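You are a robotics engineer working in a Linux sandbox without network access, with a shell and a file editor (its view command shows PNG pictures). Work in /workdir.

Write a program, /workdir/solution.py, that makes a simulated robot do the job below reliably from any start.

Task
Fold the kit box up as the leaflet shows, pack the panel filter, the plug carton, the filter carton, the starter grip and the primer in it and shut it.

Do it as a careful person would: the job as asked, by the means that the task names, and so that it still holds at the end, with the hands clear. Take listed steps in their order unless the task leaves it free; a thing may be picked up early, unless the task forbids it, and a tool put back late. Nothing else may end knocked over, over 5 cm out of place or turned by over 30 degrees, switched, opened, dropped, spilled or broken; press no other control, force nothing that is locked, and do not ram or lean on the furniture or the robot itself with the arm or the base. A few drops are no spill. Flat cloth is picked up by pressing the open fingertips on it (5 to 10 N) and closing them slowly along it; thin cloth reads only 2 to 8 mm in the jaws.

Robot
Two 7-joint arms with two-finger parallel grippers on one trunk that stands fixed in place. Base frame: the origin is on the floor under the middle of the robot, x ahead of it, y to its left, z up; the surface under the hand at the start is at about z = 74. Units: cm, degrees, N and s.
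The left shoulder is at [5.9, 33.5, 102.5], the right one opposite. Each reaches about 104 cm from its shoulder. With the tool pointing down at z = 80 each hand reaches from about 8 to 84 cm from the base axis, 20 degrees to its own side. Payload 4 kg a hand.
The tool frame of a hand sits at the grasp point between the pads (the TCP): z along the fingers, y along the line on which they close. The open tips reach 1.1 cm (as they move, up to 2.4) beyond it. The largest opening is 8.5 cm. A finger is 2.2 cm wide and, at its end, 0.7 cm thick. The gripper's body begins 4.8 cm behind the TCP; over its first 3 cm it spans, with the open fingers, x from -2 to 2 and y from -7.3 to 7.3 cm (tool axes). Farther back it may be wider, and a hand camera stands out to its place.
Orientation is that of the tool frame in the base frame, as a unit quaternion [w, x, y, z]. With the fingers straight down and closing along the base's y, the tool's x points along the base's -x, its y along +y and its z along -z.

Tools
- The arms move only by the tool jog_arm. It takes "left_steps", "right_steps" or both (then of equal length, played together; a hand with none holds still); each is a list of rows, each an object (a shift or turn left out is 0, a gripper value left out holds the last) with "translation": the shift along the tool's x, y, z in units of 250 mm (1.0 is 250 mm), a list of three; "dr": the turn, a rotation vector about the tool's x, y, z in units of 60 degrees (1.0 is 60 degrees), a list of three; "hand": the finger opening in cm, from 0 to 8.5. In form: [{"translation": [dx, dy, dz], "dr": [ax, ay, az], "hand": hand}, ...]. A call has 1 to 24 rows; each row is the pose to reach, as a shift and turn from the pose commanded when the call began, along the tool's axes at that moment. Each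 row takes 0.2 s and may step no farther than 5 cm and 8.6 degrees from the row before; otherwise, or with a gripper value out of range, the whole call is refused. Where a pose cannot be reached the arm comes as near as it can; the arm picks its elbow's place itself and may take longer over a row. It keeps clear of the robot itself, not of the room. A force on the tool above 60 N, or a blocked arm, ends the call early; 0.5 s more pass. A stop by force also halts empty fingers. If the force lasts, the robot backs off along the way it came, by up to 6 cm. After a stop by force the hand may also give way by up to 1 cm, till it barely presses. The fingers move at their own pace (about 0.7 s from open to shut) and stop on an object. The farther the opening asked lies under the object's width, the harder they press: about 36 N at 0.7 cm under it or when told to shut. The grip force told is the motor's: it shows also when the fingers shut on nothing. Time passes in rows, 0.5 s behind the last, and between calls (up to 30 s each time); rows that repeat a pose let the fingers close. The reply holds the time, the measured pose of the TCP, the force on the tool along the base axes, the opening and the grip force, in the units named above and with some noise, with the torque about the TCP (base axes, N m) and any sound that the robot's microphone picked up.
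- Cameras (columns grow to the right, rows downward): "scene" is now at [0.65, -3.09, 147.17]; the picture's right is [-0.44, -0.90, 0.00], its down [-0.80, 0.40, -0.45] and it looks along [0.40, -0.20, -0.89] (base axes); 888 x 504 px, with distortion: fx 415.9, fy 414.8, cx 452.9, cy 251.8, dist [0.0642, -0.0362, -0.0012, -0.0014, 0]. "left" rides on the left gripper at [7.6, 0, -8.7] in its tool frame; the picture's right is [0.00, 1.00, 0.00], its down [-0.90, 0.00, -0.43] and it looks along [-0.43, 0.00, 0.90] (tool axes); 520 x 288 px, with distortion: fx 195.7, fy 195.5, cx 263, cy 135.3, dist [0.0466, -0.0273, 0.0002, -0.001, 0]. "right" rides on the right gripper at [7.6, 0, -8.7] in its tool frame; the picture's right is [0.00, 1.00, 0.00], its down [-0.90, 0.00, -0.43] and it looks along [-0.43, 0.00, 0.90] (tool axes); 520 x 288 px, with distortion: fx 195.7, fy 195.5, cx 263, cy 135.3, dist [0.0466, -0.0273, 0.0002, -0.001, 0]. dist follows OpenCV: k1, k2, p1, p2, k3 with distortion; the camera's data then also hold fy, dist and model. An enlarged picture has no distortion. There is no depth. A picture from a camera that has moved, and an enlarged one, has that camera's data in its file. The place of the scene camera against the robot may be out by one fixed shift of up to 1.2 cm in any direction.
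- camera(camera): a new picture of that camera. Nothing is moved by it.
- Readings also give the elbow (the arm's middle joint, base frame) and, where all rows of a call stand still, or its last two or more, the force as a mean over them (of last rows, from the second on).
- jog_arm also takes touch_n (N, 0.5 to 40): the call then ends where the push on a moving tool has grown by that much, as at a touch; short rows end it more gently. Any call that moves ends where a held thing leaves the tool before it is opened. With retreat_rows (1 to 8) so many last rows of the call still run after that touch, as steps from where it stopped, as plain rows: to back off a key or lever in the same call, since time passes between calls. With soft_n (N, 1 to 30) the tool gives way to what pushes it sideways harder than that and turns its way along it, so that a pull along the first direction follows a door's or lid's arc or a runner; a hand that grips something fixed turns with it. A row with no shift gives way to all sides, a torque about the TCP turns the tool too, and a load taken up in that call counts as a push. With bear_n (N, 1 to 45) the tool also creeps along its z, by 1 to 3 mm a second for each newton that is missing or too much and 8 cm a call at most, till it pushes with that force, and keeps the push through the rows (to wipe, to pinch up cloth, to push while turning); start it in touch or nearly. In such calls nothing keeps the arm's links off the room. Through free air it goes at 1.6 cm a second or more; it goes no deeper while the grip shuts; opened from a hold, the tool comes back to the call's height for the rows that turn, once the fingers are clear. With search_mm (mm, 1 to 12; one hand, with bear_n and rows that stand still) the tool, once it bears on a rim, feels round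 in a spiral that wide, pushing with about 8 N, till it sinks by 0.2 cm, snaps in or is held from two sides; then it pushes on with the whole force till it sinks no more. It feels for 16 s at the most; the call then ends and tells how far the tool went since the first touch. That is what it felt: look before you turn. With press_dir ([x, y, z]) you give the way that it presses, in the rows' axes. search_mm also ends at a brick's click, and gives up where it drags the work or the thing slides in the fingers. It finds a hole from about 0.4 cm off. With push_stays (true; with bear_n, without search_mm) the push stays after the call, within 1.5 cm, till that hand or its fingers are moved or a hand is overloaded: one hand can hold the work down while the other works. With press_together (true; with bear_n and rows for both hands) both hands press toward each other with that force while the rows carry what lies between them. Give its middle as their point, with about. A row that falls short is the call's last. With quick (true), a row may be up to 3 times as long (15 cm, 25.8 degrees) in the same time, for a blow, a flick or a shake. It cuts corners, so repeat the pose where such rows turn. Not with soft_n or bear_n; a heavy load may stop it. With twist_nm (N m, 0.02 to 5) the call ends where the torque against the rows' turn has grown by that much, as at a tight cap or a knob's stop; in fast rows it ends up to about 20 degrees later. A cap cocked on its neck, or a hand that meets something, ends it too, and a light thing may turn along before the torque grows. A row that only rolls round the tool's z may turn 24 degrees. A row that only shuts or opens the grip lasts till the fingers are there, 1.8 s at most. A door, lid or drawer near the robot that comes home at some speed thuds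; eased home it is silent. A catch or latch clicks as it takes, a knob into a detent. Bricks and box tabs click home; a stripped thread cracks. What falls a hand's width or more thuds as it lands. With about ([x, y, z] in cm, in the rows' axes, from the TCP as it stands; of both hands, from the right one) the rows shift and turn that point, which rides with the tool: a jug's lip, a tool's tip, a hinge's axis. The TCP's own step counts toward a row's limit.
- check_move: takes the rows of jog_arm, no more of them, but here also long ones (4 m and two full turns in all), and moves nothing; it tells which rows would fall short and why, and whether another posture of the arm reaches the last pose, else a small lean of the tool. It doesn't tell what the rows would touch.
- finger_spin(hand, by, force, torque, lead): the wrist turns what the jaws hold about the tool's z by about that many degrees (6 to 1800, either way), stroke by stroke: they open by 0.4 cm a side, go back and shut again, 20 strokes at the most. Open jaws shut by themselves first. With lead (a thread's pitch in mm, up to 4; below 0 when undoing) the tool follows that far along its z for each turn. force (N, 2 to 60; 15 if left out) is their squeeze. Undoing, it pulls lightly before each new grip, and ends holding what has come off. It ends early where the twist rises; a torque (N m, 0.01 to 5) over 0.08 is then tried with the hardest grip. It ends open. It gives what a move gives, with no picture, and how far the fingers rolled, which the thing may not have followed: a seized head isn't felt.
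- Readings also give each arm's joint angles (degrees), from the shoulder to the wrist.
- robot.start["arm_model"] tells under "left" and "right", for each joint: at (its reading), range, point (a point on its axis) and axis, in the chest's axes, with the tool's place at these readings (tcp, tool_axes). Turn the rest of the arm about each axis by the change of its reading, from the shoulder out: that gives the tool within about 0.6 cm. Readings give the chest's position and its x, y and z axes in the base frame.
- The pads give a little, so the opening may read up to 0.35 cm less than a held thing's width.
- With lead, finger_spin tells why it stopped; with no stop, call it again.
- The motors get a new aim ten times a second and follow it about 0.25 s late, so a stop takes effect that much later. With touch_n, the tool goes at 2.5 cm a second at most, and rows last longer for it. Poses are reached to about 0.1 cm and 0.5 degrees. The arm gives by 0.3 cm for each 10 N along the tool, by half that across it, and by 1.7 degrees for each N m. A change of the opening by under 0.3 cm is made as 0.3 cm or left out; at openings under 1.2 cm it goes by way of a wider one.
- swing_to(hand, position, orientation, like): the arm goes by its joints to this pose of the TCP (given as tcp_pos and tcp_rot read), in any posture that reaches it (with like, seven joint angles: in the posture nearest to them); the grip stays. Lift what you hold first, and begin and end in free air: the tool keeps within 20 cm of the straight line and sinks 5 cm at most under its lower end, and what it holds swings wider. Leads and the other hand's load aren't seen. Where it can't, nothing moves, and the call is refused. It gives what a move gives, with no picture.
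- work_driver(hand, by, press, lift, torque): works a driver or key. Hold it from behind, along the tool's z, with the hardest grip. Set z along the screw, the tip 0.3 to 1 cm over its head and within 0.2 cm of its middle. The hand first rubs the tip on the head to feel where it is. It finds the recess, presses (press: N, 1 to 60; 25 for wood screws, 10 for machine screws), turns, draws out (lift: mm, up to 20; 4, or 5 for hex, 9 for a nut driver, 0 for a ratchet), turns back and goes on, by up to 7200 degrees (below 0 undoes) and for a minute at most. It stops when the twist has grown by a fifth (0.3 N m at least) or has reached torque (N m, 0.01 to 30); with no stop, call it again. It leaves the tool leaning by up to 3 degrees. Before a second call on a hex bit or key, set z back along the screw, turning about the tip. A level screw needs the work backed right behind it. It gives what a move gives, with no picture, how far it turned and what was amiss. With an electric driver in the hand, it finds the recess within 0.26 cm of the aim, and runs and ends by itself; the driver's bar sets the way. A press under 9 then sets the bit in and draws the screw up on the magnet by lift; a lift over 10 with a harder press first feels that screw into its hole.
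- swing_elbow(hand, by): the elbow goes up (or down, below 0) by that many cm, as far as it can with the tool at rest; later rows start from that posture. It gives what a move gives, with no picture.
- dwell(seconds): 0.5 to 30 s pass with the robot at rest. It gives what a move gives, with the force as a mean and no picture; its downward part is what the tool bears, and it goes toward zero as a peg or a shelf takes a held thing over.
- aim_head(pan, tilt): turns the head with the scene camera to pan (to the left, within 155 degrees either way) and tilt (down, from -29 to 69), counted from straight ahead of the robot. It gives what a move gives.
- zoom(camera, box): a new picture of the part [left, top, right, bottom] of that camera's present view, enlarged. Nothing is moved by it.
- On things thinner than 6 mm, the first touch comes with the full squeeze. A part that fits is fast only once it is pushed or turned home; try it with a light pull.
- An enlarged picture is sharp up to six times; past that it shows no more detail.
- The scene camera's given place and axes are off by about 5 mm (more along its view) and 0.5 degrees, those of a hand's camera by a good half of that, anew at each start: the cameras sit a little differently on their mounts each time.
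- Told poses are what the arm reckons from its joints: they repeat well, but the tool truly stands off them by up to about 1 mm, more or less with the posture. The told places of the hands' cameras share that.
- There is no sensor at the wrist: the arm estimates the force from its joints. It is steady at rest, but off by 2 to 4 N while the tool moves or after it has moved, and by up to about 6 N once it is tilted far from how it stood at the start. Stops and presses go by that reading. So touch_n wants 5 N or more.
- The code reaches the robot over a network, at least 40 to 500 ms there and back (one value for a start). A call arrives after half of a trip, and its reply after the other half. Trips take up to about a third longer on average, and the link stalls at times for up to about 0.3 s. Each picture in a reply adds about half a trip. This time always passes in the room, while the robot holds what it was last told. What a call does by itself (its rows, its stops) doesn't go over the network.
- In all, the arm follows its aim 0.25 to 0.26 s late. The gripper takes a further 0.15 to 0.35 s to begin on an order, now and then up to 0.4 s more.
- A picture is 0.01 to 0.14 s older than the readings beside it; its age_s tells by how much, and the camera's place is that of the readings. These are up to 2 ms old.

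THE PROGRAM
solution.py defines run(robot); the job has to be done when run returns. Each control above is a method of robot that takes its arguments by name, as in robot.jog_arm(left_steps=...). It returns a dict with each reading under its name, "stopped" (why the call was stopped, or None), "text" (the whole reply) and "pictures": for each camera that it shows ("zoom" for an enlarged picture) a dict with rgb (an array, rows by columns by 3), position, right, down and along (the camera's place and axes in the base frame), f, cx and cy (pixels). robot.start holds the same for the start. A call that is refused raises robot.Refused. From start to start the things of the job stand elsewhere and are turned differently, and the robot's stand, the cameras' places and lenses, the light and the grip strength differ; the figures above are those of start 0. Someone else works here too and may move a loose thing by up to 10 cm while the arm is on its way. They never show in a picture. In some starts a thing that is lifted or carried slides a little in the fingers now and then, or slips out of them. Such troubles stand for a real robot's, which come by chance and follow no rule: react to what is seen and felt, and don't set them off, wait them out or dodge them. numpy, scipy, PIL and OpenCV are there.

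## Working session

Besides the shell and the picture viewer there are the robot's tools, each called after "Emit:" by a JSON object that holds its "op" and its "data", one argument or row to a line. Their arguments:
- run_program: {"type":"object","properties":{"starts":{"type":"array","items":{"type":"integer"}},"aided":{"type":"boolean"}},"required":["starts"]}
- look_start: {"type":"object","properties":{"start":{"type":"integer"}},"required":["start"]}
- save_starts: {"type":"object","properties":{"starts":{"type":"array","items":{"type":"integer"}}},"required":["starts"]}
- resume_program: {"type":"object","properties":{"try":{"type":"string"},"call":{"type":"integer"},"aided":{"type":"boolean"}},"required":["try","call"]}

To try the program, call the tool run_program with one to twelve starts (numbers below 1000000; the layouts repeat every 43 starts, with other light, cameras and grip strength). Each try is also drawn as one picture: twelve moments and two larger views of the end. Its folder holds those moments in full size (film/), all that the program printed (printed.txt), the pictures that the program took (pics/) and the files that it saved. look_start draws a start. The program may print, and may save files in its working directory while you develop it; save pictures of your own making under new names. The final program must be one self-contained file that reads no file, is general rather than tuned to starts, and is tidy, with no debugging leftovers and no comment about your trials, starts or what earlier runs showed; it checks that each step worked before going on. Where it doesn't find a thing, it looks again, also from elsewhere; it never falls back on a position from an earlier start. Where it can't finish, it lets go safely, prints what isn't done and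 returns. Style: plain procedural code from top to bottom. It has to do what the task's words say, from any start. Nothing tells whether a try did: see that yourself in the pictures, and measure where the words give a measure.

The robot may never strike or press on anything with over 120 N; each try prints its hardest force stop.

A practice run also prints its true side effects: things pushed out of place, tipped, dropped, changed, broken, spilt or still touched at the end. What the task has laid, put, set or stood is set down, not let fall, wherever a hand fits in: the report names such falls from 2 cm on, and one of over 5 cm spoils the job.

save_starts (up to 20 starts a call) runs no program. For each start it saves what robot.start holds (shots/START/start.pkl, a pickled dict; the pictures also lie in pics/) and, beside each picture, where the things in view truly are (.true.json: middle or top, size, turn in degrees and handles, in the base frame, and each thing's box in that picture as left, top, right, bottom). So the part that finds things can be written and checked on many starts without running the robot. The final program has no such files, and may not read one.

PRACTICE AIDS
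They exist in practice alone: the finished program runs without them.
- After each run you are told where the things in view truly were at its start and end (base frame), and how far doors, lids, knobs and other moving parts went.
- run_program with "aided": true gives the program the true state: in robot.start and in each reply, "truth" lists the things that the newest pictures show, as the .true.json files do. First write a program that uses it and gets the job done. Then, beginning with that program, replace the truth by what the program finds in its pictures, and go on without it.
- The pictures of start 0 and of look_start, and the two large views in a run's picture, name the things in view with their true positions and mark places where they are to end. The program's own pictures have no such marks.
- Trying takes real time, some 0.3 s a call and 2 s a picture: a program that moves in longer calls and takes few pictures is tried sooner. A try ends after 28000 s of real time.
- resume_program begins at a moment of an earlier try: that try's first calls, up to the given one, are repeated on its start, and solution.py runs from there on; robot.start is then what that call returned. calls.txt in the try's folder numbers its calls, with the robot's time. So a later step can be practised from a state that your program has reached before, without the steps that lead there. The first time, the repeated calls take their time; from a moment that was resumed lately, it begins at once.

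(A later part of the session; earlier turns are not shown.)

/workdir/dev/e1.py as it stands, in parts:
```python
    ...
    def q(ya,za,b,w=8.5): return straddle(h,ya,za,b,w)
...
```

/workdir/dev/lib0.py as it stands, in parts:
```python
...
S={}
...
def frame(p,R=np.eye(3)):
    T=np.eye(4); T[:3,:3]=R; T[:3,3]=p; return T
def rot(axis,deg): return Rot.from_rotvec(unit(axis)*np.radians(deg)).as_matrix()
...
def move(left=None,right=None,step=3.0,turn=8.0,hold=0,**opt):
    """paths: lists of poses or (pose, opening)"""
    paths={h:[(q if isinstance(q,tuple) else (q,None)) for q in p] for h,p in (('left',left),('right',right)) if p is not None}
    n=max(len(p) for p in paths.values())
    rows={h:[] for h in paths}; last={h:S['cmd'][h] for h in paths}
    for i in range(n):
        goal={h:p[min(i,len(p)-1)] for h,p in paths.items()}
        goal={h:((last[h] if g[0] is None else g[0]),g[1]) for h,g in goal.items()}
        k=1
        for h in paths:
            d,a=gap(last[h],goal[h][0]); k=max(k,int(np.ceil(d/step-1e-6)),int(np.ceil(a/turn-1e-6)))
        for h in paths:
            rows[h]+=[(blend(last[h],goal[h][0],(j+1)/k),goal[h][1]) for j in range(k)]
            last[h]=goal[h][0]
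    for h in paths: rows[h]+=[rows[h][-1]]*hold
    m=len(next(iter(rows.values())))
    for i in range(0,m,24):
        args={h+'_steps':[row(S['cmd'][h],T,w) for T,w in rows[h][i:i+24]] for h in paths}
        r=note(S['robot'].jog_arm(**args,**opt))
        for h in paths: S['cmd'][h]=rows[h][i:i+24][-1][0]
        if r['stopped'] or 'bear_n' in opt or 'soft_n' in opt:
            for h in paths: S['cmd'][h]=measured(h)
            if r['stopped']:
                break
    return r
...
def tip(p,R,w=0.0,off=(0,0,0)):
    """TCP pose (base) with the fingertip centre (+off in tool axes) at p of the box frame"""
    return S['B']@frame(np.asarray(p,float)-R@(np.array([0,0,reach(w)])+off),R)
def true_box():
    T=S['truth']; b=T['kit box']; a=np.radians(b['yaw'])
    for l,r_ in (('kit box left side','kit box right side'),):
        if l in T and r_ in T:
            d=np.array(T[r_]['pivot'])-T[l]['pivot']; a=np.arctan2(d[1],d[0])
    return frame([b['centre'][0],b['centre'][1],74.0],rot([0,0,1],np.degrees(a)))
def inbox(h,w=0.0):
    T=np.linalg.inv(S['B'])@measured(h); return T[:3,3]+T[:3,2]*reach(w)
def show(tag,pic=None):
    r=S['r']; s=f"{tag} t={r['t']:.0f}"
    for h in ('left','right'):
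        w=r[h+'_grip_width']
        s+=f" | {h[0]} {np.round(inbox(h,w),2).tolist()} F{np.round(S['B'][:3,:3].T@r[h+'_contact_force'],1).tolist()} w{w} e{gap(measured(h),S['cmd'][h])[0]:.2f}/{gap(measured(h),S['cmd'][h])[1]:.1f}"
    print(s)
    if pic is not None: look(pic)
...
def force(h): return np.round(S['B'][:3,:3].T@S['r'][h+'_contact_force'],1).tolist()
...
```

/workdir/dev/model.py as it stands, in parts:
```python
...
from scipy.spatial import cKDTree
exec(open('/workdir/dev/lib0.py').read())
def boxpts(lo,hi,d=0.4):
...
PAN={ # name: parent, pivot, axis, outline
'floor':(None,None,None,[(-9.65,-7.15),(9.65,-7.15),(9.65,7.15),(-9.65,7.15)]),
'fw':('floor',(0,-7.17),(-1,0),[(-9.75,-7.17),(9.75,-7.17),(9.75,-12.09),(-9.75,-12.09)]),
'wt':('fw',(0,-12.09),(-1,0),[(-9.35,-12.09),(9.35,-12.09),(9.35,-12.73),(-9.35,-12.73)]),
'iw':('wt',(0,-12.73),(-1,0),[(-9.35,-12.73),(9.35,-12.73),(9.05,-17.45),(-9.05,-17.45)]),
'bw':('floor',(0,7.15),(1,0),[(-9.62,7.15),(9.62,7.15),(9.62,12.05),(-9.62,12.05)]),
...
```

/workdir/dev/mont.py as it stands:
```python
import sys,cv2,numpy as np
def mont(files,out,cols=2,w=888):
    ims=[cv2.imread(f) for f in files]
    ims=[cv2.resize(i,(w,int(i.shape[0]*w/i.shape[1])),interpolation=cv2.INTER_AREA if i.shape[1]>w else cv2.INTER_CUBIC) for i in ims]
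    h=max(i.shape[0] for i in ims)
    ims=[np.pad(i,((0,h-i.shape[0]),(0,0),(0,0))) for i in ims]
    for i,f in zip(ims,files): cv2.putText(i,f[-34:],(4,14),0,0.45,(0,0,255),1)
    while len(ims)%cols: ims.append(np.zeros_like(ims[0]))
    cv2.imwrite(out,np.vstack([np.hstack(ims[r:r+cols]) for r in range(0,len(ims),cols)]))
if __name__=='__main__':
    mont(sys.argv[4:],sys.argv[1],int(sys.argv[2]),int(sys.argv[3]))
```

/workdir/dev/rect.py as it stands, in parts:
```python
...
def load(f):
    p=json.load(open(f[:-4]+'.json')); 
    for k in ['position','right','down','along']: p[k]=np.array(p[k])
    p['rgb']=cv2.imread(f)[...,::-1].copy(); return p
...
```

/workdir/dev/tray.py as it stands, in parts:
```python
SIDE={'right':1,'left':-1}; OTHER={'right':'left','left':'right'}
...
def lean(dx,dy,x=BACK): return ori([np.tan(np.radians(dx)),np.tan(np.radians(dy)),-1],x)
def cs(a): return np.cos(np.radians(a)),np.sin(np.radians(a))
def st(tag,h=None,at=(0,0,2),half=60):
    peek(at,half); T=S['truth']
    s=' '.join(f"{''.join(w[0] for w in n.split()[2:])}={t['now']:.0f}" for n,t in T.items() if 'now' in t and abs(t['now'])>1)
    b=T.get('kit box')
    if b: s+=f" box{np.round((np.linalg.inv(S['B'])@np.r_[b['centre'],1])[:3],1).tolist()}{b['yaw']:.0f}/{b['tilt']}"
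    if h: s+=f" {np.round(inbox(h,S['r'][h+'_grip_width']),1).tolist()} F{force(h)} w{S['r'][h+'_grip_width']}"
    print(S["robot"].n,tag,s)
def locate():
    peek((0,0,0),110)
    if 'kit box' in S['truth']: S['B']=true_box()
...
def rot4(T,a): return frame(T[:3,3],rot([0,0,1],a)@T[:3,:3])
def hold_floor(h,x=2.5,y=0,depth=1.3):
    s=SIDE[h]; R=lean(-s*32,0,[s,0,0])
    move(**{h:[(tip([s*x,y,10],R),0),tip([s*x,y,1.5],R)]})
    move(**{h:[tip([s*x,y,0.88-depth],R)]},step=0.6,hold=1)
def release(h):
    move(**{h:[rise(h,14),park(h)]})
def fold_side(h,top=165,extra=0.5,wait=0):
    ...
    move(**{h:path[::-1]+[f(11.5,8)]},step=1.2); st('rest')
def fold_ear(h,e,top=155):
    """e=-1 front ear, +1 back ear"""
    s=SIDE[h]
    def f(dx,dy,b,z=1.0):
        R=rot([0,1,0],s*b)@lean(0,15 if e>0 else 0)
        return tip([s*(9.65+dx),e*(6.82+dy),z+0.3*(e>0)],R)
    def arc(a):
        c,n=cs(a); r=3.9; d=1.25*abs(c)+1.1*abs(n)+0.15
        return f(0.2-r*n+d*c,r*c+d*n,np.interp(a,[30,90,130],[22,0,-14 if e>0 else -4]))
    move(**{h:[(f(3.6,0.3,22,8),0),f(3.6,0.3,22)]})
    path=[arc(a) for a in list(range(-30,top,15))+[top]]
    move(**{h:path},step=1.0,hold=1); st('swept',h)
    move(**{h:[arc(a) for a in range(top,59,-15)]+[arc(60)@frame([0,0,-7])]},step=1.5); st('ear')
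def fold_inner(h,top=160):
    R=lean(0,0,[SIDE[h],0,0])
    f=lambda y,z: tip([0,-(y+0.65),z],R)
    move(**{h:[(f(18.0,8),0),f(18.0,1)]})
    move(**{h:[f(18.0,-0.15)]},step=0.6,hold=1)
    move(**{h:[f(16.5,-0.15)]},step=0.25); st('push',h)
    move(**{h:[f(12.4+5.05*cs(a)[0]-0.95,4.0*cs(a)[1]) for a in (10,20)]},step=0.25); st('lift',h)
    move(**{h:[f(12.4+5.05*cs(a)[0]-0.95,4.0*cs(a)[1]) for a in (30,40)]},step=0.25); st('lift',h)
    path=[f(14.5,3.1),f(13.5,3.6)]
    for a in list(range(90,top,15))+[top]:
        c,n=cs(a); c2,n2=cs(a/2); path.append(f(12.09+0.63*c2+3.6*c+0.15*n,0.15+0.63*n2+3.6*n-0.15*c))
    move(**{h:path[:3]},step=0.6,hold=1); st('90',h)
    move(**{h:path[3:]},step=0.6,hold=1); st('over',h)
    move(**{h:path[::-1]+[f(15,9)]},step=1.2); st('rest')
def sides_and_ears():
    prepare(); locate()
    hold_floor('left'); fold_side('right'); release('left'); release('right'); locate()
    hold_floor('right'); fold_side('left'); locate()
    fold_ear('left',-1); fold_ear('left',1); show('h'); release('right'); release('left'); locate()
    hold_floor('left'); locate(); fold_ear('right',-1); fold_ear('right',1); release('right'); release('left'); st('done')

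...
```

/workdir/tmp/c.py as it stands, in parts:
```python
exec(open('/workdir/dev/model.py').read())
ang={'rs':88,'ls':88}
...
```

View /workdir/runs/015_start6/film.png

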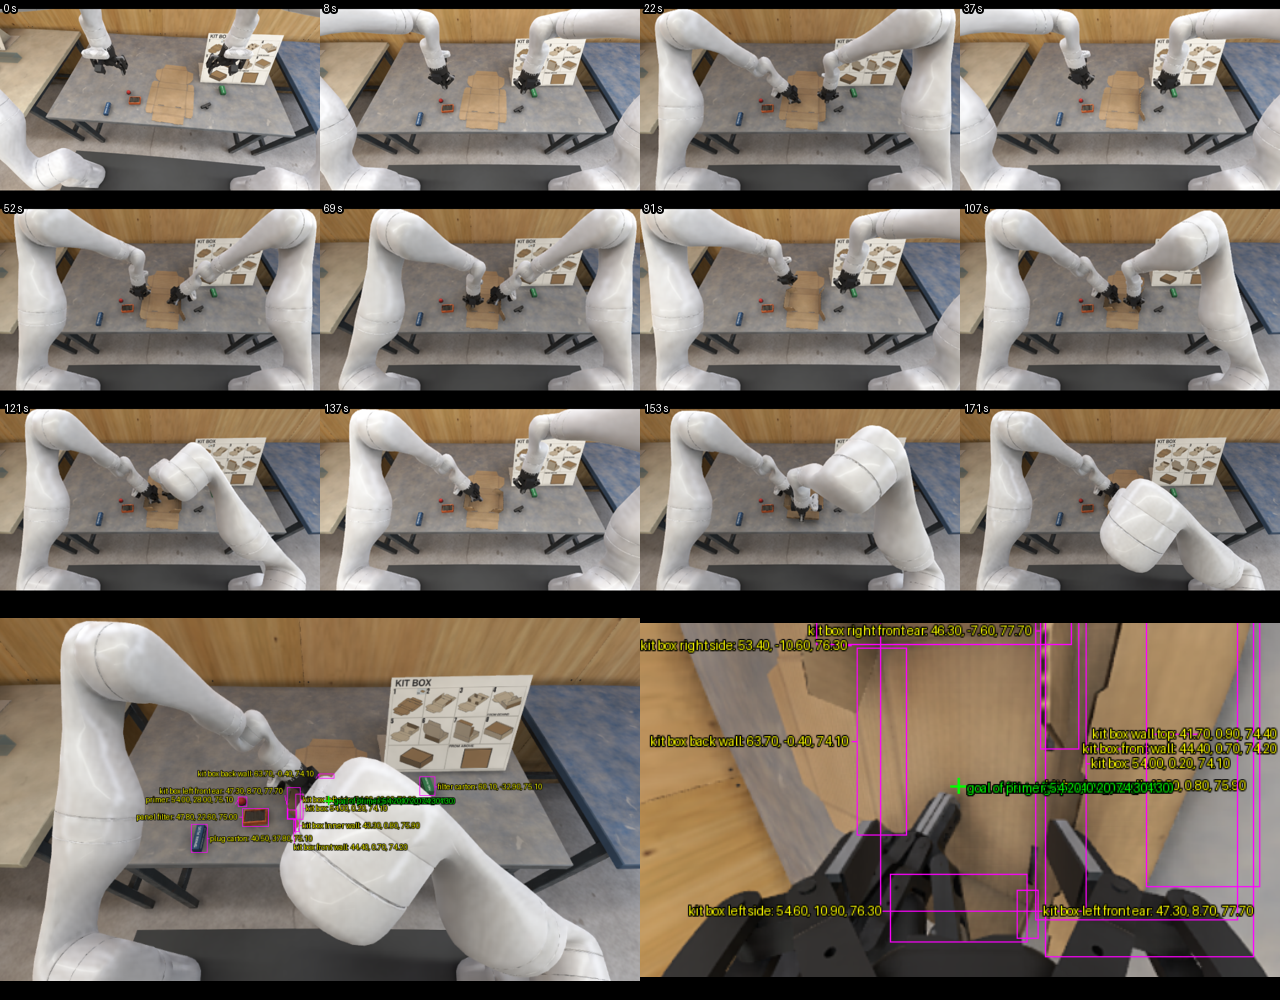

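```bash
cd /workdir; ls runs/002*/pics | grep png | tr '\n' ' '; python3 -c "
import json,glob
t=json.load(open(glob.glob('shots/6/**/*scene.true.json',recursive=True)[0]))
print(json.dumps(t)[:3500])"
```

```text
000_left.png 000_right.png 000_scene.png 005_scene.png 006_zoom.png 007_zoom.png 008_zoom.png 009_zoom.png 010_zoom.png 011_zoom.png 012_zoom.png 013_zoom.png {"time_s": 0.0, "things": [{"name": "kit box", "centre": [52.3, 0.2, 74.1], "size": [19.3, 14.3, 0.3], "yaw": -94.0, "tilt": 0, "foot_top_z": [74.0, 74.3], "box": [427, 217, 518, 279]}, {"name": "panel filter", "centre": [47.8, 22.6, 75.0], "size": [7.0, 4.8, 2.0], "yaw": 95.0, "tilt": 0, "foot_top_z": [74.0, 76.0], "box": [357, 243, 392, 266]}, {"name": "kit box inside", "top": [52.5, 0.2, 74.3], "size": [16.6, 10.6], "yaw": -94.0}, {"name": "plug carton", "centre": [40.5, 37.8, 75.1], "size": [8.0, 2.2, 2.2], "yaw": 4.0, "tilt": 0, "foot_top_z": [74.0, 76.2], "box": [286, 259, 309, 296]}, {"name": "filter carton", "centre": [60.1, -32.9, 75.1], "size": [6.2, 3.0, 2.2], "yaw": 4.0, "tilt": 0, "foot_top_z": [74.0, 76.2], "box": [607, 213, 628, 239]}, {"name": "starter grip", "centre": [47.1, -21.7, 74.9], "size": [6.8, 3.2, 1.8], "yaw": -60.0, "tilt": 0, "foot_top_z": [74.0, 75.8], "box": [556, 259, 586, 279]}, {"name": "primer", "centre": [54.0, 28.0, 75.1], "size": [2.8, 2.8, 2.2], "yaw": 152.0, "tilt": 0, "foot_top_z": [74.0, 76.1], "box": [351, 225, 364, 238]}, {"name": "kit box right side", "centre": [51.4, -11.9, 74.1], "moves": "turns", "axis": [-1.0, 0.07, 0.0], "pivot": [51.6, -9.4, 74.1], "now": 0.0, "shut_open": [90.0, 0.0], "box": [514, 228, 539, 281]}, {"name": "kit box right front ear", "centre": [41.7, -11.1, 74.1], "handles": [[39.5, -10.5, 74.1]], "moves": "turns", "axis": [0.07, 1.0, 0.0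], "pivot": [44.6, -11.4, 74.1], "now": -0.0, "shut_open": [90.0, 0.0], "box": [513, 278, 536, 305]}, {"name": "kit box left front ear", "centre": [43.5, 13.0, 74.1], "handles": [[41.1, 12.2, 74.1]], "moves": "turns", "axis": [0.07, 1.0, 0.0], "pivot": [46.4, 12.9, 74.1], "now": -0.0, "shut_open": [90.0, 0.0], "box": [403, 263, 426, 289]}, {"name": "kit box right back ear", "centre": [61.0, -12.6, 74.1], "handles": [[63.1, -12.3, 74.1]], "moves": "turns", "axis": [-0.07, -1.0, 0.0], "pivot": [58.2, -12.4, 74.1], "now": 0.0, "shut_open": [90.0, 0.0], "box": [519, 209, 539, 230]}, {"name": "kit box left side", "centre": [53.2, 12.3, 74.1], "moves": "turns", "axis": [1.0, -0.07, 0.0], "pivot": [53.0, 9.8, 74.1], "now": 0.0, "shut_open": [90.0, 0.0], "box": [406, 215, 438, 266]}, {"name": "kit box left back ear", "centre": [62.7, 11.6, 74.1], "handles": [[64.8, 10.4, 74.1]], "moves": "turns", "axis": [-0.07, -1.0, 0.0], "pivot": [60.0, 11.8, 74.1], "now": 0.0, "shut_open": [90.0, 0.0], "box": [419, 199, 441, 218]}, {"name": "kit box right lid wing", "centre": [70.5, -12.2, 74.1], "handles": [[71.5, -13.7, 74.1]], "moves": "turns", "axis": [-1.0, 0.07, 0.0], "pivot": [70.3, -10.3, 74.1], "now": 0.0, "shut_open": [90.0, 0.0], "box": [517, 173, 537, 209]}, {"name": "kit box front wall", "centre": [42.7, 0.9, 74.1], "moves": "turns", "axis": [0.07, 1.0, 0.0], "pivot": [45.2, 0.7, 74.1], "now": -0.0, "shut_open": [90.0, 0.0], "box": [423, 267, 514, 299]}, {"name": "kit box back wall", "centre": [61.9, -0.5, 74.1], "moves": "turns", "axis": [-0.07, -1.0, 0.0], "pivot": [59.5, -0.3, 74.1], "now": -0.0, "shut_open": [90.0, 0.0], "box": [439, 201, 519, 227]}]}
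```

```bash
cd /workdir; python3 dev/mont.py tmp/m1.png 2 888 runs/002_start6/pics/00[6-9]_zoom.png runs/002_start6/pics/01[01]_zoom.png
```

```text
(no output)
```

View /workdir/tmp/m1.png

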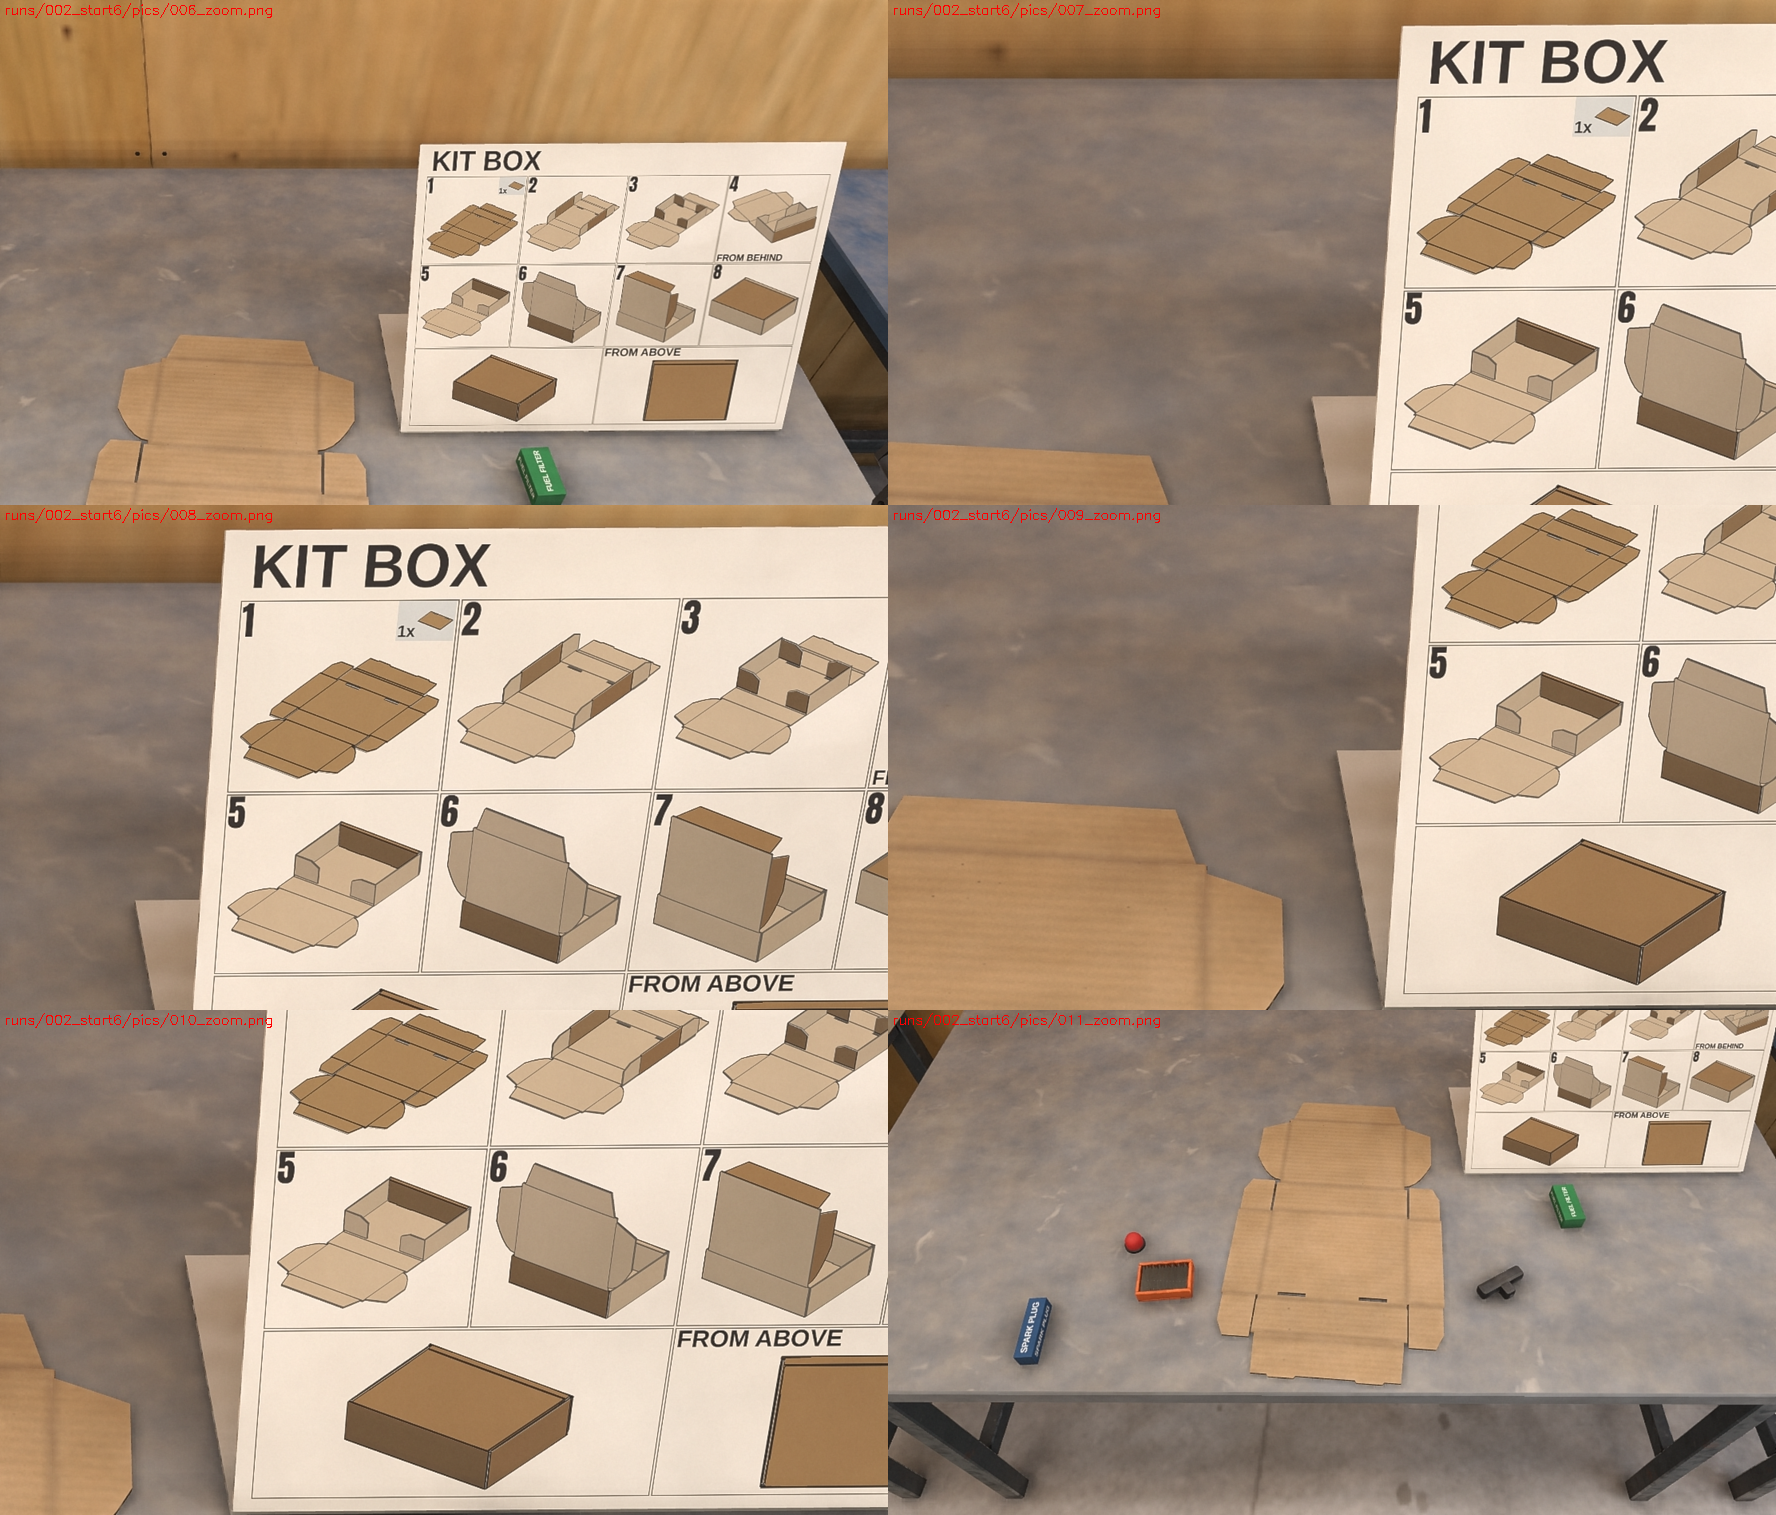

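```bash
cd /workdir; cat > tmp/lay.py <<'E'
import json,glob,numpy as np,cv2
im=np.full((900,1200,3),255,np.uint8)
for s in range(20):
    th={}
    for f in glob.glob(f'shots/{s}/**/*.true.json',recursive=True):
        for t in json.load(open(f))['things']: th[t['name']]=t
    b=th.get('kit box')
    if not b: print(s,'none'); continue
    c=np.array(b['centre'][:2]); a=np.radians(b['yaw']); R=np.array([[np.cos(a),-np.sin(a)],[np.sin(a),np.cos(a)]])
    d=[np.linalg.norm(c+R@[sx*x,y]-[5.9,-sx*33.5]) for sx in(-1,1) for x,y in((13,8),(9,11.5))]
    out=f"{s} c{c} {b['yaw']+90:+.0f} reach {np.round(d).astype(int)} front x {min((c+R@[x,-17.8])[0] for x in(-9,9)):.0f}/{(c+R@[0,-17.8])[0]:.0f} "
    for n in('panel filter','plug carton','filter carton','starter grip','primer'):
        if n in th:
            t=th[n]; q=R.T@(np.array(t['centre'][:2])-c); out+=f" {n[:4]}{np.round(q).astype(int).tolist()}"
            p=cv2.boxPoints(((600+q[0]*10,450-q[1]*10),(t['size'][0]*10,t['size'][1]*10),-(t['yaw']-b['yaw'])))
            cv2.polylines(im,[p.astype(int)],True,(0,0,200)); cv2.putText(im,str(s),(int(595+q[0]*10),int(455-q[1]*10)),0,.4,(0,0,0))
    print(out)
exec(open('dev/model.py').read())
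for n in PAN: cv2.polylines(im,[np.array([[600+x*10,450-y*10] for x,y in PAN[n][3]]).astype(int)],True,(0,100,0))
cv2.imwrite('tmp/m1.png',im)
E
python3 tmp/lay.py
```

```text
0 c[55.  -4.2] +4 reach [61 66 60 65] front x 37/37  pane[-20, 18] plug[-19, -22] filt[22, 4] star[34, -21] prim[-25, 3]
1 c[46.1  0.9] +8 reach [50 55 55 59] front x 27/28  pane[-21, 9] plug[-24, 32] filt[24, 5] star[23, -14] prim[-24, 2]
2 c[54.  11.9] +6 reach [55 60 66 71] front x 35/36  pane[-30, -2] plug[-29, -17] filt[25, 6] star[22, -12] prim[-21, 14]
3 c[53.9  1.5] -32 reach [67 70 52 57] front x 34/39  pane[-21, -20] plug[-11, -28] filt[25, -4] star[21, 21] prim[-21, 7]
4 c[42.8 16.9] -13 reach [48 51 55 60] front x 23/25  pane[-21, 0] plug[-19, -11] filt[38, -2] star[32, 12] prim[-10, 32]
5 c[47.2  8.2] +9 reach [48 53 59 64] front x 28/30  pane[-22, 7] plug[-23, -2] filt[26, -4] star[36, -10] prim[-28, -10]
6 c[52.3  0.2] -4 reach [59 64 57 62] front x 34/35  pane[-22, -6] plug[-37, -14] filt[32, 10] star[22, -4] prim[-28, 0]
7 c[47.8 11.4] -23 reach [56 59 53 59] front x 28/31  pane[-23, 6] plug[-9, -26] filt[29, 13] star[29, -1] prim[-19, -4]
8 c[51.6  1.3] -8 reach [59 63 56 61] front x 33/34  pane[-13, -20] plug[-27, -14] filt[21, -10] star[23, 2] prim[-33, 15]
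9 c[49.   0.2] +32 reach [47 52 63 66] front x 29/34  pane[-28, 13] plug[-27, -1] filt[30, -6] star[12, -27] prim[-23, 8]
10 c[48.   0.8] -16 reach [58 62 50 55] front x 28/31  pane[-29, -9] plug[-19, -20] filt[21, -8] star[30, 2] prim[-22, 20]
11 c[57.2 14.4] +12 reach [57 61 72 77] front x 38/40  pane[-39, -6] plug[-31, -16] filt[20, -18] star[24, -6] prim[-19, -11]
12 c[45.2  2.3] +7 reach [49 54 54 59] front x 26/28  pane[-21, -4] plug[-21, 7] filt[25, -16] star[24, 21] prim[-26, -13]
13 c[56.  -5.2] +24 reach [57 63 66 69] front x 36/40  pane[-31, -10] plug[-21, -13] filt[24, -23] star[1, -26] prim[-26, 4]
14 c[52.1  1. ] -13 reach [61 65 55 60] front x 33/35  pane[-22, -14] plug[-30, -3] filt[22, -13] star[31, 7] prim[-22, -21]
15 c[50.6  5.1] +7 reach [53 58 60 65] front x 32/33  pane[-28, 11] plug[-20, -5] filt[24, -14] star[40, -8] prim[-28, 24]
16 c[43.1 -1. ] -1 reach [50 55 49 54] front x 25/25  pane[-21, -16] plug[-35, 0] filt[25, -10] star[21, 1] prim[-20, 20]
17 c[53.1 10.1] -19 reach [61 64 58 63] front x 33/36  pane[23, -8] plug[-21, 13] filt[34, 13] star[22, 3] prim[-22, -3]
18 c[55.4  5. ] -16 reach [63 67 59 64] front x 36/38  pane[-24, 13] plug[-26, -14] filt[23, -8] star[25, 11] prim[-19, 0]
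19 c[56.7 12.8] +2 reach [59 63 68 73] front x 39/39  pane[-20, -23] plug[3, -26] filt[38, -25] star[23, -2] prim[-24, 6]
```

View /workdir/tmp/m1.png

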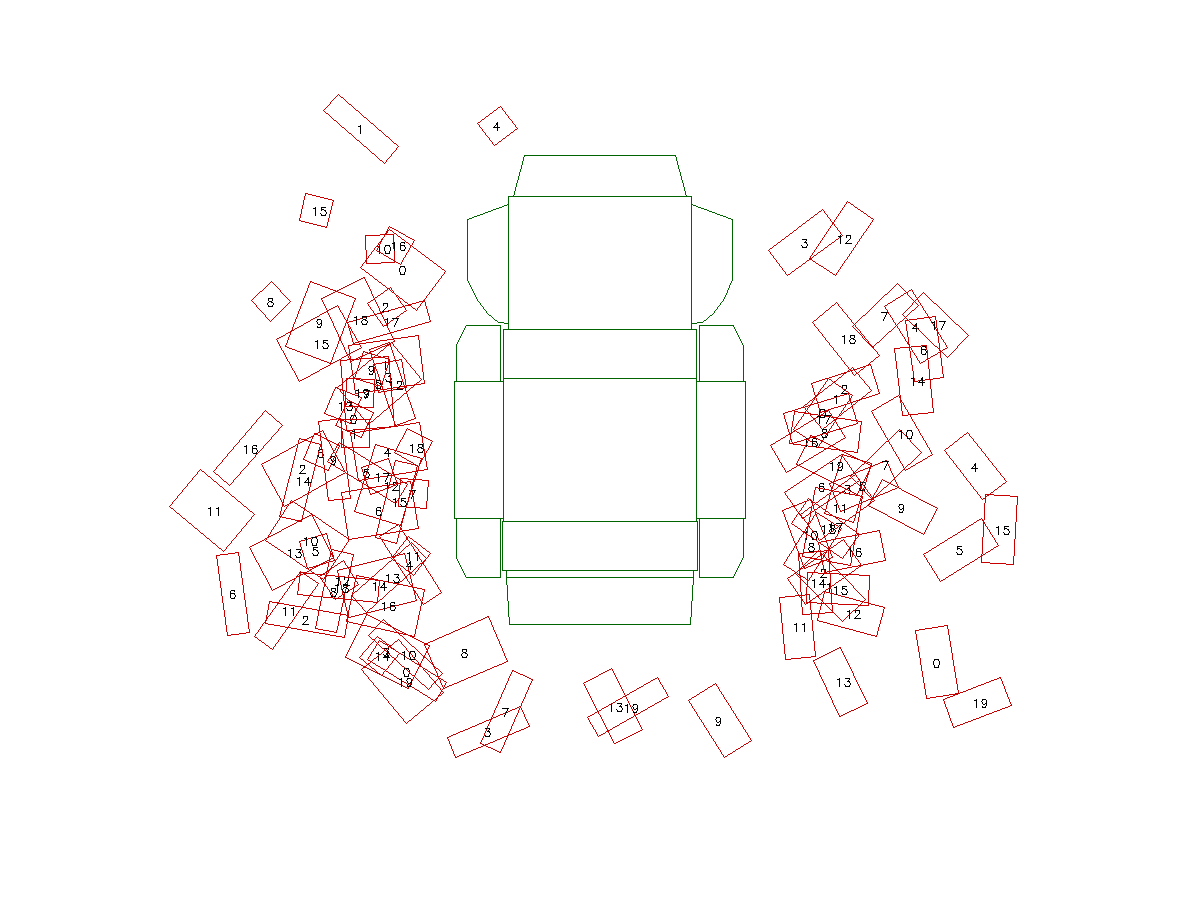

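```bash
cd /workdir
python3 - <<'E'
import re
s=open('dev/lib0.py').read()
s=s.replace("""        if r['stopped'] or 'bear_n' in opt or 'soft_n' in opt:""","""        if not r['stopped'] and 'out of reach' in r['text']: r['stopped']='short'
        if r['stopped'] or 'bear_n' in opt or 'soft_n' in opt:""")
open('dev/lib0.py','w').write(s)
s=open('dev/tray.py').read()
a=s.index('def hold_floor'); b=s.index('def release')
s=s[:a]+'''def hold_floor(h,x=2.5,y=0,depth=1.5,pre=(0,0)):
    s=SIDE[h]; R=lean(-s*32,0,[s,0,0])
    move(**{h:[(tip([s*x,y,10],R),0),tip([s*x,y,1.5],R)]},hold=2)
    f0=np.array(force(h)); p=np.array([s*x,y,0.88])
    for d in (0.5,1.0,1.0):
        p[2]=0.88-d*depth
        move(**{h:[tip(p,R)]},step=0.6,hold=2)
        f=np.array(force(h))-f0; print('  hold',np.round(f,1),np.round(inbox(h),2))
        p[:2]+=(f[:2]-np.array(pre)*d)/14
'''+s[b:]
a=s.index('def fold_ear'); b=s.index('def fold_inner')
s=s[:a]+'''def needed_lean(h,p):
    for b in range(0,31,2):
        T=tip(p,lean(0,b))
        if np.linalg.norm(T[:3,3]-30.96*T[:3,2]-[5.9,-33.5*SIDE[h],102.5])<71: break
    return b
def fold_ear(h,e):
    """e=-1 front ear, +1 back ear"""
    s=SIDE[h]; ly=needed_lean(h,[s*7,e*11,1])
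    def f(dx,dy,b,z=1.0,w=0):
        R=rot([0,1,0],s*b)@lean(0,ly)
        return (tip([s*(9.65+dx),e*(6.82+dy),z+0.02*ly],R,w),w)
    def arc(a):
        c,n=cs(a); r=3.9; d=1.25*abs(c)+1.1*abs(n)+0.15
        return f(0.2-r*n+d*c,r*c+d*n,np.interp(a,[30,90],[22,0]))
    move(**{h:[f(3.6,0.3,22,8),f(3.6,0.3,22)]})
    move(**{h:[arc(a) for a in range(-30,61,15)]},step=1.0)
    move(**{h:[f(-0.3,3.3,0,1,3.0)]},step=0.7,hold=3); st('open',h)
    move(**{h:[f(-0.3,-3.2,0,1,3.0)]},step=1.0,hold=1); st('swept',h)
    move(**{h:[f(-0.3,3.3,0,1,3.0),f(-0.3,3.6,0,8,3.0)]},step=1.5); st('ear')
'''+s[b:]
s=s.replace("hold_floor('left'); fold_side('right')","hold_floor('left',pre=(-3,0)); fold_side('right')").replace("hold_floor('right'); fold_side('left')","hold_floor('right',pre=(3,0)); fold_side('left')")
s=s.replace("hold_floor('left',pre=(-3,0))","hold_floor('left',pre=(-3,0))")
open('dev/tray.py','w').write(s)
E
cat > dev/e1.py <<'E'
def fold_pt(a):
    return np.array([-7.17,0.15])+4.92*np.array([-cs(a)[0],cs(a)[1]])+0.64*np.array([-cs(a+7)[0],cs(a+7)[1]])
def lift_wall(h,top=55):
    def g(a,w):
        b=a*0.4; R=lean(0,-b,[SIDE[h],0,0]); y,z=fold_pt(a)+2.2*np.array([cs(b)[1],cs(b)[0]])
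        return (tip([0,y,z],R),w)
    T=g(0,4.5)[0]
    move(**{h:[(T@frame([0,0,-6]),4.5),(T,4.5)]})
    move(**{h:[(T,0)]},hold=1); st('pinch',h)
    move(**{h:[g(a,0) for a in range(5,top+1,10)]},step=0.6,hold=1); st('lifted',h)
    move(**{h:[g(a,0) for a in range(top,24,-10)]},step=0.8)
    T=S['cmd'][h]
    move(**{h:[(T,4.5)]}); move(**{h:[T@frame([0,0,-6])]}); st('let go',h)
def main(robot):
    S['B']=true_box()
    robot.aim_head(pan=0,tilt=55)
    sides_and_ears()
    locate(); hold_floor('left',2.5,3.0,1.8,pre=(0,5)); locate(); fold_inner('right',155); show('hold')
    locate(); h='right'
    lift_wall(h)
E
./mk e1; grep -n "pre=" dev/tray.py
```

```text
22:def hold_floor(h,x=2.5,y=0,depth=1.5,pre=(0,0)):
81:    hold_floor('left',pre=(-3,0)); fold_side('right'); release('left'); release('right'); locate()
82:    hold_floor('right',pre=(3,0)); fold_side('left'); locate()
```

Emit:
{"op": "run_program", "data": {
  "starts": [6],
  "aided": true
}}

```text
start 6: the program ran to its end; ended at 190 s after 106 calls; force stops 0; side effects: kit box is still touched; picture: runs/016_start6/film.png
truly, at the start (base frame, cm): kit box middle [52.3, 0.2, 74.1], turned -94.0 degrees; panel filter middle [47.8, 22.6, 75.0], turned 95.0 degrees; kit box inside top [52.5, 0.2, 74.3], turned -94.0 degrees; plug carton middle [40.5, 37.8, 75.1], turned 4.0 degrees; filter carton middle [60.1, -32.9, 75.1], turned 4.0 degrees; starter grip middle [47.1, -21.7, 74.9], turned -60.0 degrees; primer middle [54.0, 28.0, 75.1], turned 152.0 degrees; kit box right side middle [51.4, -11.9, 74.1], turned to 0.0 degrees (shut 90.0, open 0.0); kit box right front ear middle [41.7, -11.1, 74.1], turned to -0.0 degrees (shut 90.0, open 0.0); kit box left front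 ear middle [43.5, 13.0, 74.1], turned to -0.0 degrees (shut 90.0, open 0.0); kit box right back ear middle [61.0, -12.6, 74.1], turned to 0.0 degrees (shut 90.0, open 0.0); kit box left side middle [53.2, 12.3, 74.1], turned to 0.0 degrees (shut 90.0, open 0.0); kit box left back ear middle [62.7, 11.6, 74.1], turned to 0.0 degrees (shut 90.0, open 0.0); kit box right lid wing middle [70.5, -12.2, 74.1], turned to 0.0 degrees (shut 90.0, open 0.0); kit box front wall middle [42.7, 0.9, 74.1], turned to -0.0 degrees (shut 90.0, open 0.0); kit box back wall middle [61.9, -0.5, 74.1], turned to -0.0 degrees (shut 90.0, open 0.0)
truly, at the end (base frame, cm): kit box middle [52.1, 0.5, 74.1], turned -94.0 degrees; panel filter middle [47.8, 22.6, 75.0], turned 95.0 degrees; kit box inside top [52.2, 0.5, 74.3], turned -94.0 degrees; plug carton middle [40.5, 37.8, 75.1], turned 4.0 degrees; filter carton middle [60.1, -32.9, 75.1], turned 4.0 degrees; starter grip middle [47.1, -21.7, 74.9], turned -60.0 degrees; primer middle [54.0, 28.0, 75.1], turned 152.0 degrees; kit box left back ear middle [59.7, 7.5, 77.1], turned to 82.0 degrees (shut 90.0, open 0.0); kit box left side middle [52.7, 10.6, 76.6], turned to 78.5 degrees (shut 90.0, open 0.0); kit box back wall middle [61.7, -0.1, 74.1], turned to 0.0 degrees (shut 90.0, open 0.0); kit box inner wall middle [40.2, 1.3, 78.9], turned to 73.4 degrees (shut 90.0, open 0.0); kit box left front ear middle [45.3, 8.3, 77.1], turned to 82.3 degrees (shut 90.0, open 0.0); kit box wall top middle [40.1, 1.3, 76.3], turned to 1.5 degrees (shut 90.0, open 0.0); kit box front wall middle [42.7, 1.1, 75.2], turned to 24.5 degrees (shut 90.0, open 0.0); kit box right side middle [51.3, -11.6, 74.3], turned to 2.3 degrees (shut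 90.0, open 0.0); kit box lid middle [70.7, -0.7, 74.2], turned to -0.0 degrees (shut 90.0, open 0.0)
truly, parts that move: kit box right side turns from 90 (shut) to 0 (open) degrees: 0 at the start, 0 to 2.3 on the way, 2.3 at the end; kit box right front ear turns from 90 (shut) to 0 (open) degrees: -0 at the start, -0 to -0 on the way, -0 at the end; kit box left front ear turns from 90 (shut) to 0 (open) degrees: -0 at the start, -45.7 to 155.9 on the way, 82.3 at the end; kit box right back ear turns from 90 (shut) to 0 (open) degrees: 0 at the start, 0 to 0 on the way, 0 at the end; kit box left side turns from 90 (shut) to 0 (open) degrees: 0 at the start, 0 to 152.4 on the way, 78.5 at the end; kit box left back ear turns from 90 (shut) to 0 (open) degrees: 0 at the start, -45.6 to 155.6 on the way, 82 at the end; kit box right lid wing turns from 90 (shut) to 0 (open) degrees: 0 at the start, 0 to 0 on the way, 0 at the end; kit box front wall turns from 90 (shut) to 0 (open) degrees: -0 at the start, -0 to 53.1 on the way, 24.5 at the end
.0, -0.9, 0.8] w3.0
39 swept lfe=156 ls=81 rs=2 lbe=-33 box[0.0, 0.0, 0.1]-94/0 [-9.3, -3.7, 1.0] F[-0.0, 0.4, 1.0] w3.0
41 ear lfe=82 rs=2 ls=81 box[0.0, 0.0, 0.1]-94/0
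45 open lbe=55 rs=2 ls=88 lfe=82 box[-0.1, -0.0, 0.1]-94/0 [-9.3, 10.1, 1.1] F[0.1, 1.1, 0.9] w3.0
47 swept lbe=156 ls=78 rs=2 lfe=82 box[-0.1, -0.0, 0.1]-94/0 [-9.3, 3.6, 1.0] F[0.3, 0.1, -0.9] w3.0
49 ear lbe=82 rs=2 ls=78 lfe=82 box[-0.1, -0.0, 0.1]-94/0
h t=95 | l [-9.31, 10.36, 8.03] F[-0.3, 0.5, -0.7] w3.0 e0.07/0.2 | r [2.48, 0.03, 0.82] F[2.3, -0.0, 22.3] w0.0 e1.53/0.9
  hold [-0.3 -2.8 11.5] [-2.44  0.01  0.86]
  hold [-1.  -3.4 23.1] [-2.45  0.    0.85]
  hold [-0.5 -0.7 22. ] [-2.45  0.    0.85]
61 open ls=78 lfe=82 lbe=82 rs=2 box[-0.0, 0.0, 0.1]-94/0 [9.3, -10.1, 1.0] F[-0.6, 0.4, -2.6] w3.0
63 swept rs=2 ls=78 lfe=82 lbe=82 box[-0.0, 0.0, 0.1]-94/0 [9.4, -3.7, 1.0] F[-0.0, -1.2, -2.6] w3.0
65 ear ls=78 lfe=82 lbe=82 rs=2 box[-0.0, 0.0, 0.1]-94/0
69 open ls=78 lfe=82 lbe=82 rs=2 box[-0.0, 0.0, 0.1]-94/0 [9.3, 10.1, 1.1] F[-1.4, -0.2, -2.3] w3.0
71 swept rs=2 ls=78 lfe=82 lbe=82 box[-0.0, 0.0, 0.1]-94/0 [9.3, 3.6, 1.1] F[-1.8, -0.7, -0.2] w3.0
73 ear ls=78 lfe=82 lbe=82 rs=2 box[-0.0, 0.0, 0.1]-94/0
76 done ls=78 lfe=82 rs=2 lbe=82 box[-0.1, -0.1, 0.2]-94/0
  hold [-2.9 -3.2 17.3] [-2.49  2.95  0.85]
  hold [-2.3 -1.7 28.7] [-2.49  2.96  0.85]
  hold [ 1.9  5.  26.1] [-2.5   2.95  0.85]
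86 push lbe=82 ls=78 lfe=82 rs=2 box[-0.1, -0.1, 0.1]-94/0 [-0.0, -18.0, -0.0] F[1.1, -12.4, 3.8] w0.0
88 lift iw=6 lbe=82 wt=6 ls=78 fw=2 lfe=82 rs=2 box[-0.1, -0.0, 0.1]-94/0 [-0.0, -17.8, 1.3] F[-0.5, -11.6, -1.2] w0.0
90 lift iw=17 lbe=82 wt=15 ls=78 lfe=82 rs=2 box[-0.1, -0.0, 0.1]-94/0 [0.0, -17.1, 2.6] F[0.7, -16.5, 3.8] w0.0
92 90 iw=80 lbe=82 ls=78 wt=7 lfe=82 rs=2 box[-0.1, -0.0, 0.1]-94/0 [-0.0, -13.4, 4.8] F[2.1, -3.7, 8.6] w0.0
94 over iw=139 wt=9 lbe=82 ls=78 lfe=82 rs=2 box[-0.1, -0.0, 0.1]-94/0 [-0.0, -9.8, 2.5] F[-1.9, -2.9, 2.4] w0.0
96 rest lbe=82 ls=78 iw=69 lfe=82 rs=2 box[-0.1, -0.0, 0.1]-94/0
hold t=177 | l [-2.67, 2.85, 0.84] F[-0.2, 5.8, 24.9] w0.0 e1.94/1.8 | r [0.03, -15.67, 9.09] F[-0.2, 0.5, -1.0] w0.0 e0.10/0.2
100 pinch iw=87 wt=2 lbe=82 ls=78 lfe=82 rs=2 box[-0.0, 0.0, 0.1]-94/0 [-0.0, -12.8, 2.5] F[-1.6, -0.8, -0.9] w0.27
102 lifted iw=58 wt=2 lbe=82 fw=53 ls=78 lfe=82 rs=2 box[-0.0, 0.0, 0.1]-94/0 [0.0, -9.6, 6.8] F[-1.9, -1.2, -3.5] w0.27
106 let go lbe=82 ls=78 iw=73 lfe=82 wt=2 fw=24 rs=2 box[-0.0, 0.0, 0.1]-94/0 [0.0, -10.7, 10.9] F[-1.8, -0.6, -0.9] w4.48
```

```bash
cd /workdir; head -20 runs/016*/printed.txt; ls runs/016*/pics | head -20 | tr '\n' ' '; grep -h lift runs/00[5-9]*/printed.txt runs/01[0-4]*/printed.txt | cut -c1-170 | head -40
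```

```text
  hold [-2.8 -3.6 14.2] [-2.44  0.    0.86]
  hold [-2.1 -2.8 25.5] [-2.43 -0.    0.84]
  hold [-2.1 -2.2 27. ] [-2.43 -0.01  0.84]
13 lift rs=2 box[-0.2, 0.1, 0.1]-94/0 [12.9, -0.1, 2.6] F[-0.3, -0.2, -0.3] w0.0
15 over rs=2 box[-0.2, 0.1, 0.1]-94/0 [6.5, -0.1, 0.8] F[-0.9, -1.5, -2.1] w0.0
17 rest rs=2 box[-0.2, 0.1, 0.1]-94/0
  hold [ 0.9 -3.6 13.4] [2.52 0.04 0.84]
  hold [ 3.9 -3.6 25.5] [2.52 0.03 0.82]
  hold [ 2.9 -0.7 24.5] [2.51 0.03 0.82]
28 lift ls=34 rs=2 box[-0.0, 0.0, 0.1]-94/0 [-14.2, -0.0, 2.6] F[-17.1, -0.6, 6.2] w0.0
30 over ls=152 rs=2 lbe=-46 lfe=-46 box[-0.0, 0.0, 0.1]-94/0 [-6.6, 0.0, 2.1] F[-6.2, -3.6, 23.4] w0.0
32 rest ls=82 rs=2 lbe=-33 lfe=-33 box[-0.0, 0.0, 0.1]-94/0
37 open lfe=54 rs=2 ls=88 box[0.0, 0.0, 0.1]-94/0 [-9.3, -10.2, 1.1] F[-0.0, -0.9, 0.8] w3.0
39 swept lfe=156 ls=81 rs=2 lbe=-33 box[0.0, 0.0, 0.1]-94/0 [-9.3, -3.7, 1.0] F[-0.0, 0.4, 1.0] w3.0
41 ear lfe=82 rs=2 ls=81 box[0.0, 0.0, 0.1]-94/0
45 open lbe=55 rs=2 ls=88 lfe=82 box[-0.1, -0.0, 0.1]-94/0 [-9.3, 10.1, 1.1] F[0.1, 1.1, 0.9] w3.0
47 swept lbe=156 ls=78 rs=2 lfe=82 box[-0.1, -0.0, 0.1]-94/0 [-9.3, 3.6, 1.0] F[0.3, 0.1, -0.9] w3.0
49 ear lbe=82 rs=2 ls=78 lfe=82 box[-0.1, -0.0, 0.1]-94/0
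h t=95 | l [-9.31, 10.36, 8.03] F[-0.3, 0.5, -0.7] w3.0 e0.07/0.2 | r [2.48, 0.03, 0.82] F[2.3, -0.0, 22.3] w0.0 e1.53/0.9
  hold [-0.3 -2.8 11.5] [-2.44  0.01  0.86]
000_left.json 000_left.png 000_right.json 000_right.png 000_scene.json 000_scene.png 005_scene.json 005_scene.png 006_zoom.json 006_zoom.png 016_zoom.json 016_zoom.png 019_zoom.json 019_zoom.png 021_zoom.json 021_zoom.png 025_zoom.json 025_zoom.png 036_zoom.json 036_zoom.png lift [14.85, 0.02, 0.5] [6.1, -0.2, -3.3] [0.014, -0.002, -1.0]
lift [14.7, -0.01, 1.11] [7.7, -0.1, -3.7] [0.016, -0.001, -1.0]
lift [14.4, -0.01, 1.77] [9.1, 0.8, -3.6] [0.018, -0.003, -1.0]
lift [14.79, 0.23, 2.66] [-0.5, 1.2, -2.0] [0.001, 0.001, -1.0]
lift [14.54, 0.28, 3.3] [-0.3, 0.2, -1.4] [0.003, -0.0, -1.0]
lift [14.21, 0.29, 3.96] [-1.2, -1.0, -2.0] [0.001, 0.001, -1.0]
lift rs=33 box[-0.1, 0.1, 0.1]-94/0 [14.1, 0.0, 2.6] F[14.2, 1.4, 4.5] w0.0
lift ls=34 rs=77 rbe=-12 rfe=-12 box[-0.0, 0.1, 0.1]-94/0 [-14.1, 0.0, 2.7] F[-17.6, 1.6, 5.9] w0.0
lift rs=33 box[-0.1, 0.1, 0.1]-94/0 [14.1, 0.0, 2.6] F[14.2, 1.4, 4.5] w0.0
lift ls=33 rs=81 rbe=-32 rfe=-32 box[0.2, 0.1, 0.1]-94/0 [-14.1, 0.0, 2.6] F[-15.4, 1.7, 4.7] w0.0
lift rs=30 box[-0.2, 0.1, 0.1]-94/0 [14.1, 0.0, 2.4] F[13.7, 0.6, 3.7] w0.0
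lift ls=33 rs=80 rbe=-29 rfe=-28 box[0.1, 0.1, 0.1]-94/0 [-14.1, 0.0, 2.6] F[-16.7, 1.3, 4.6] w0.0
lift iw=3 wt=4 ls=75 lbe=77 fw=4 lfe=78 rbe=76 rfe=78 box[0.1, 0.5, 0.1]-94/0 [0.0, -17.4, 1.3] F[1.2, -9.1, -2.1] w0.0
lift iw=8 wt=9 ls=75 lbe=77 fw=6 lfe=78 rbe=76 rfe=78 box[0.1, 0.8, 0.1]-94/0 [0.1, -16.7, 2.5] F[1.9, -9.0, -0.7] w0.0
```

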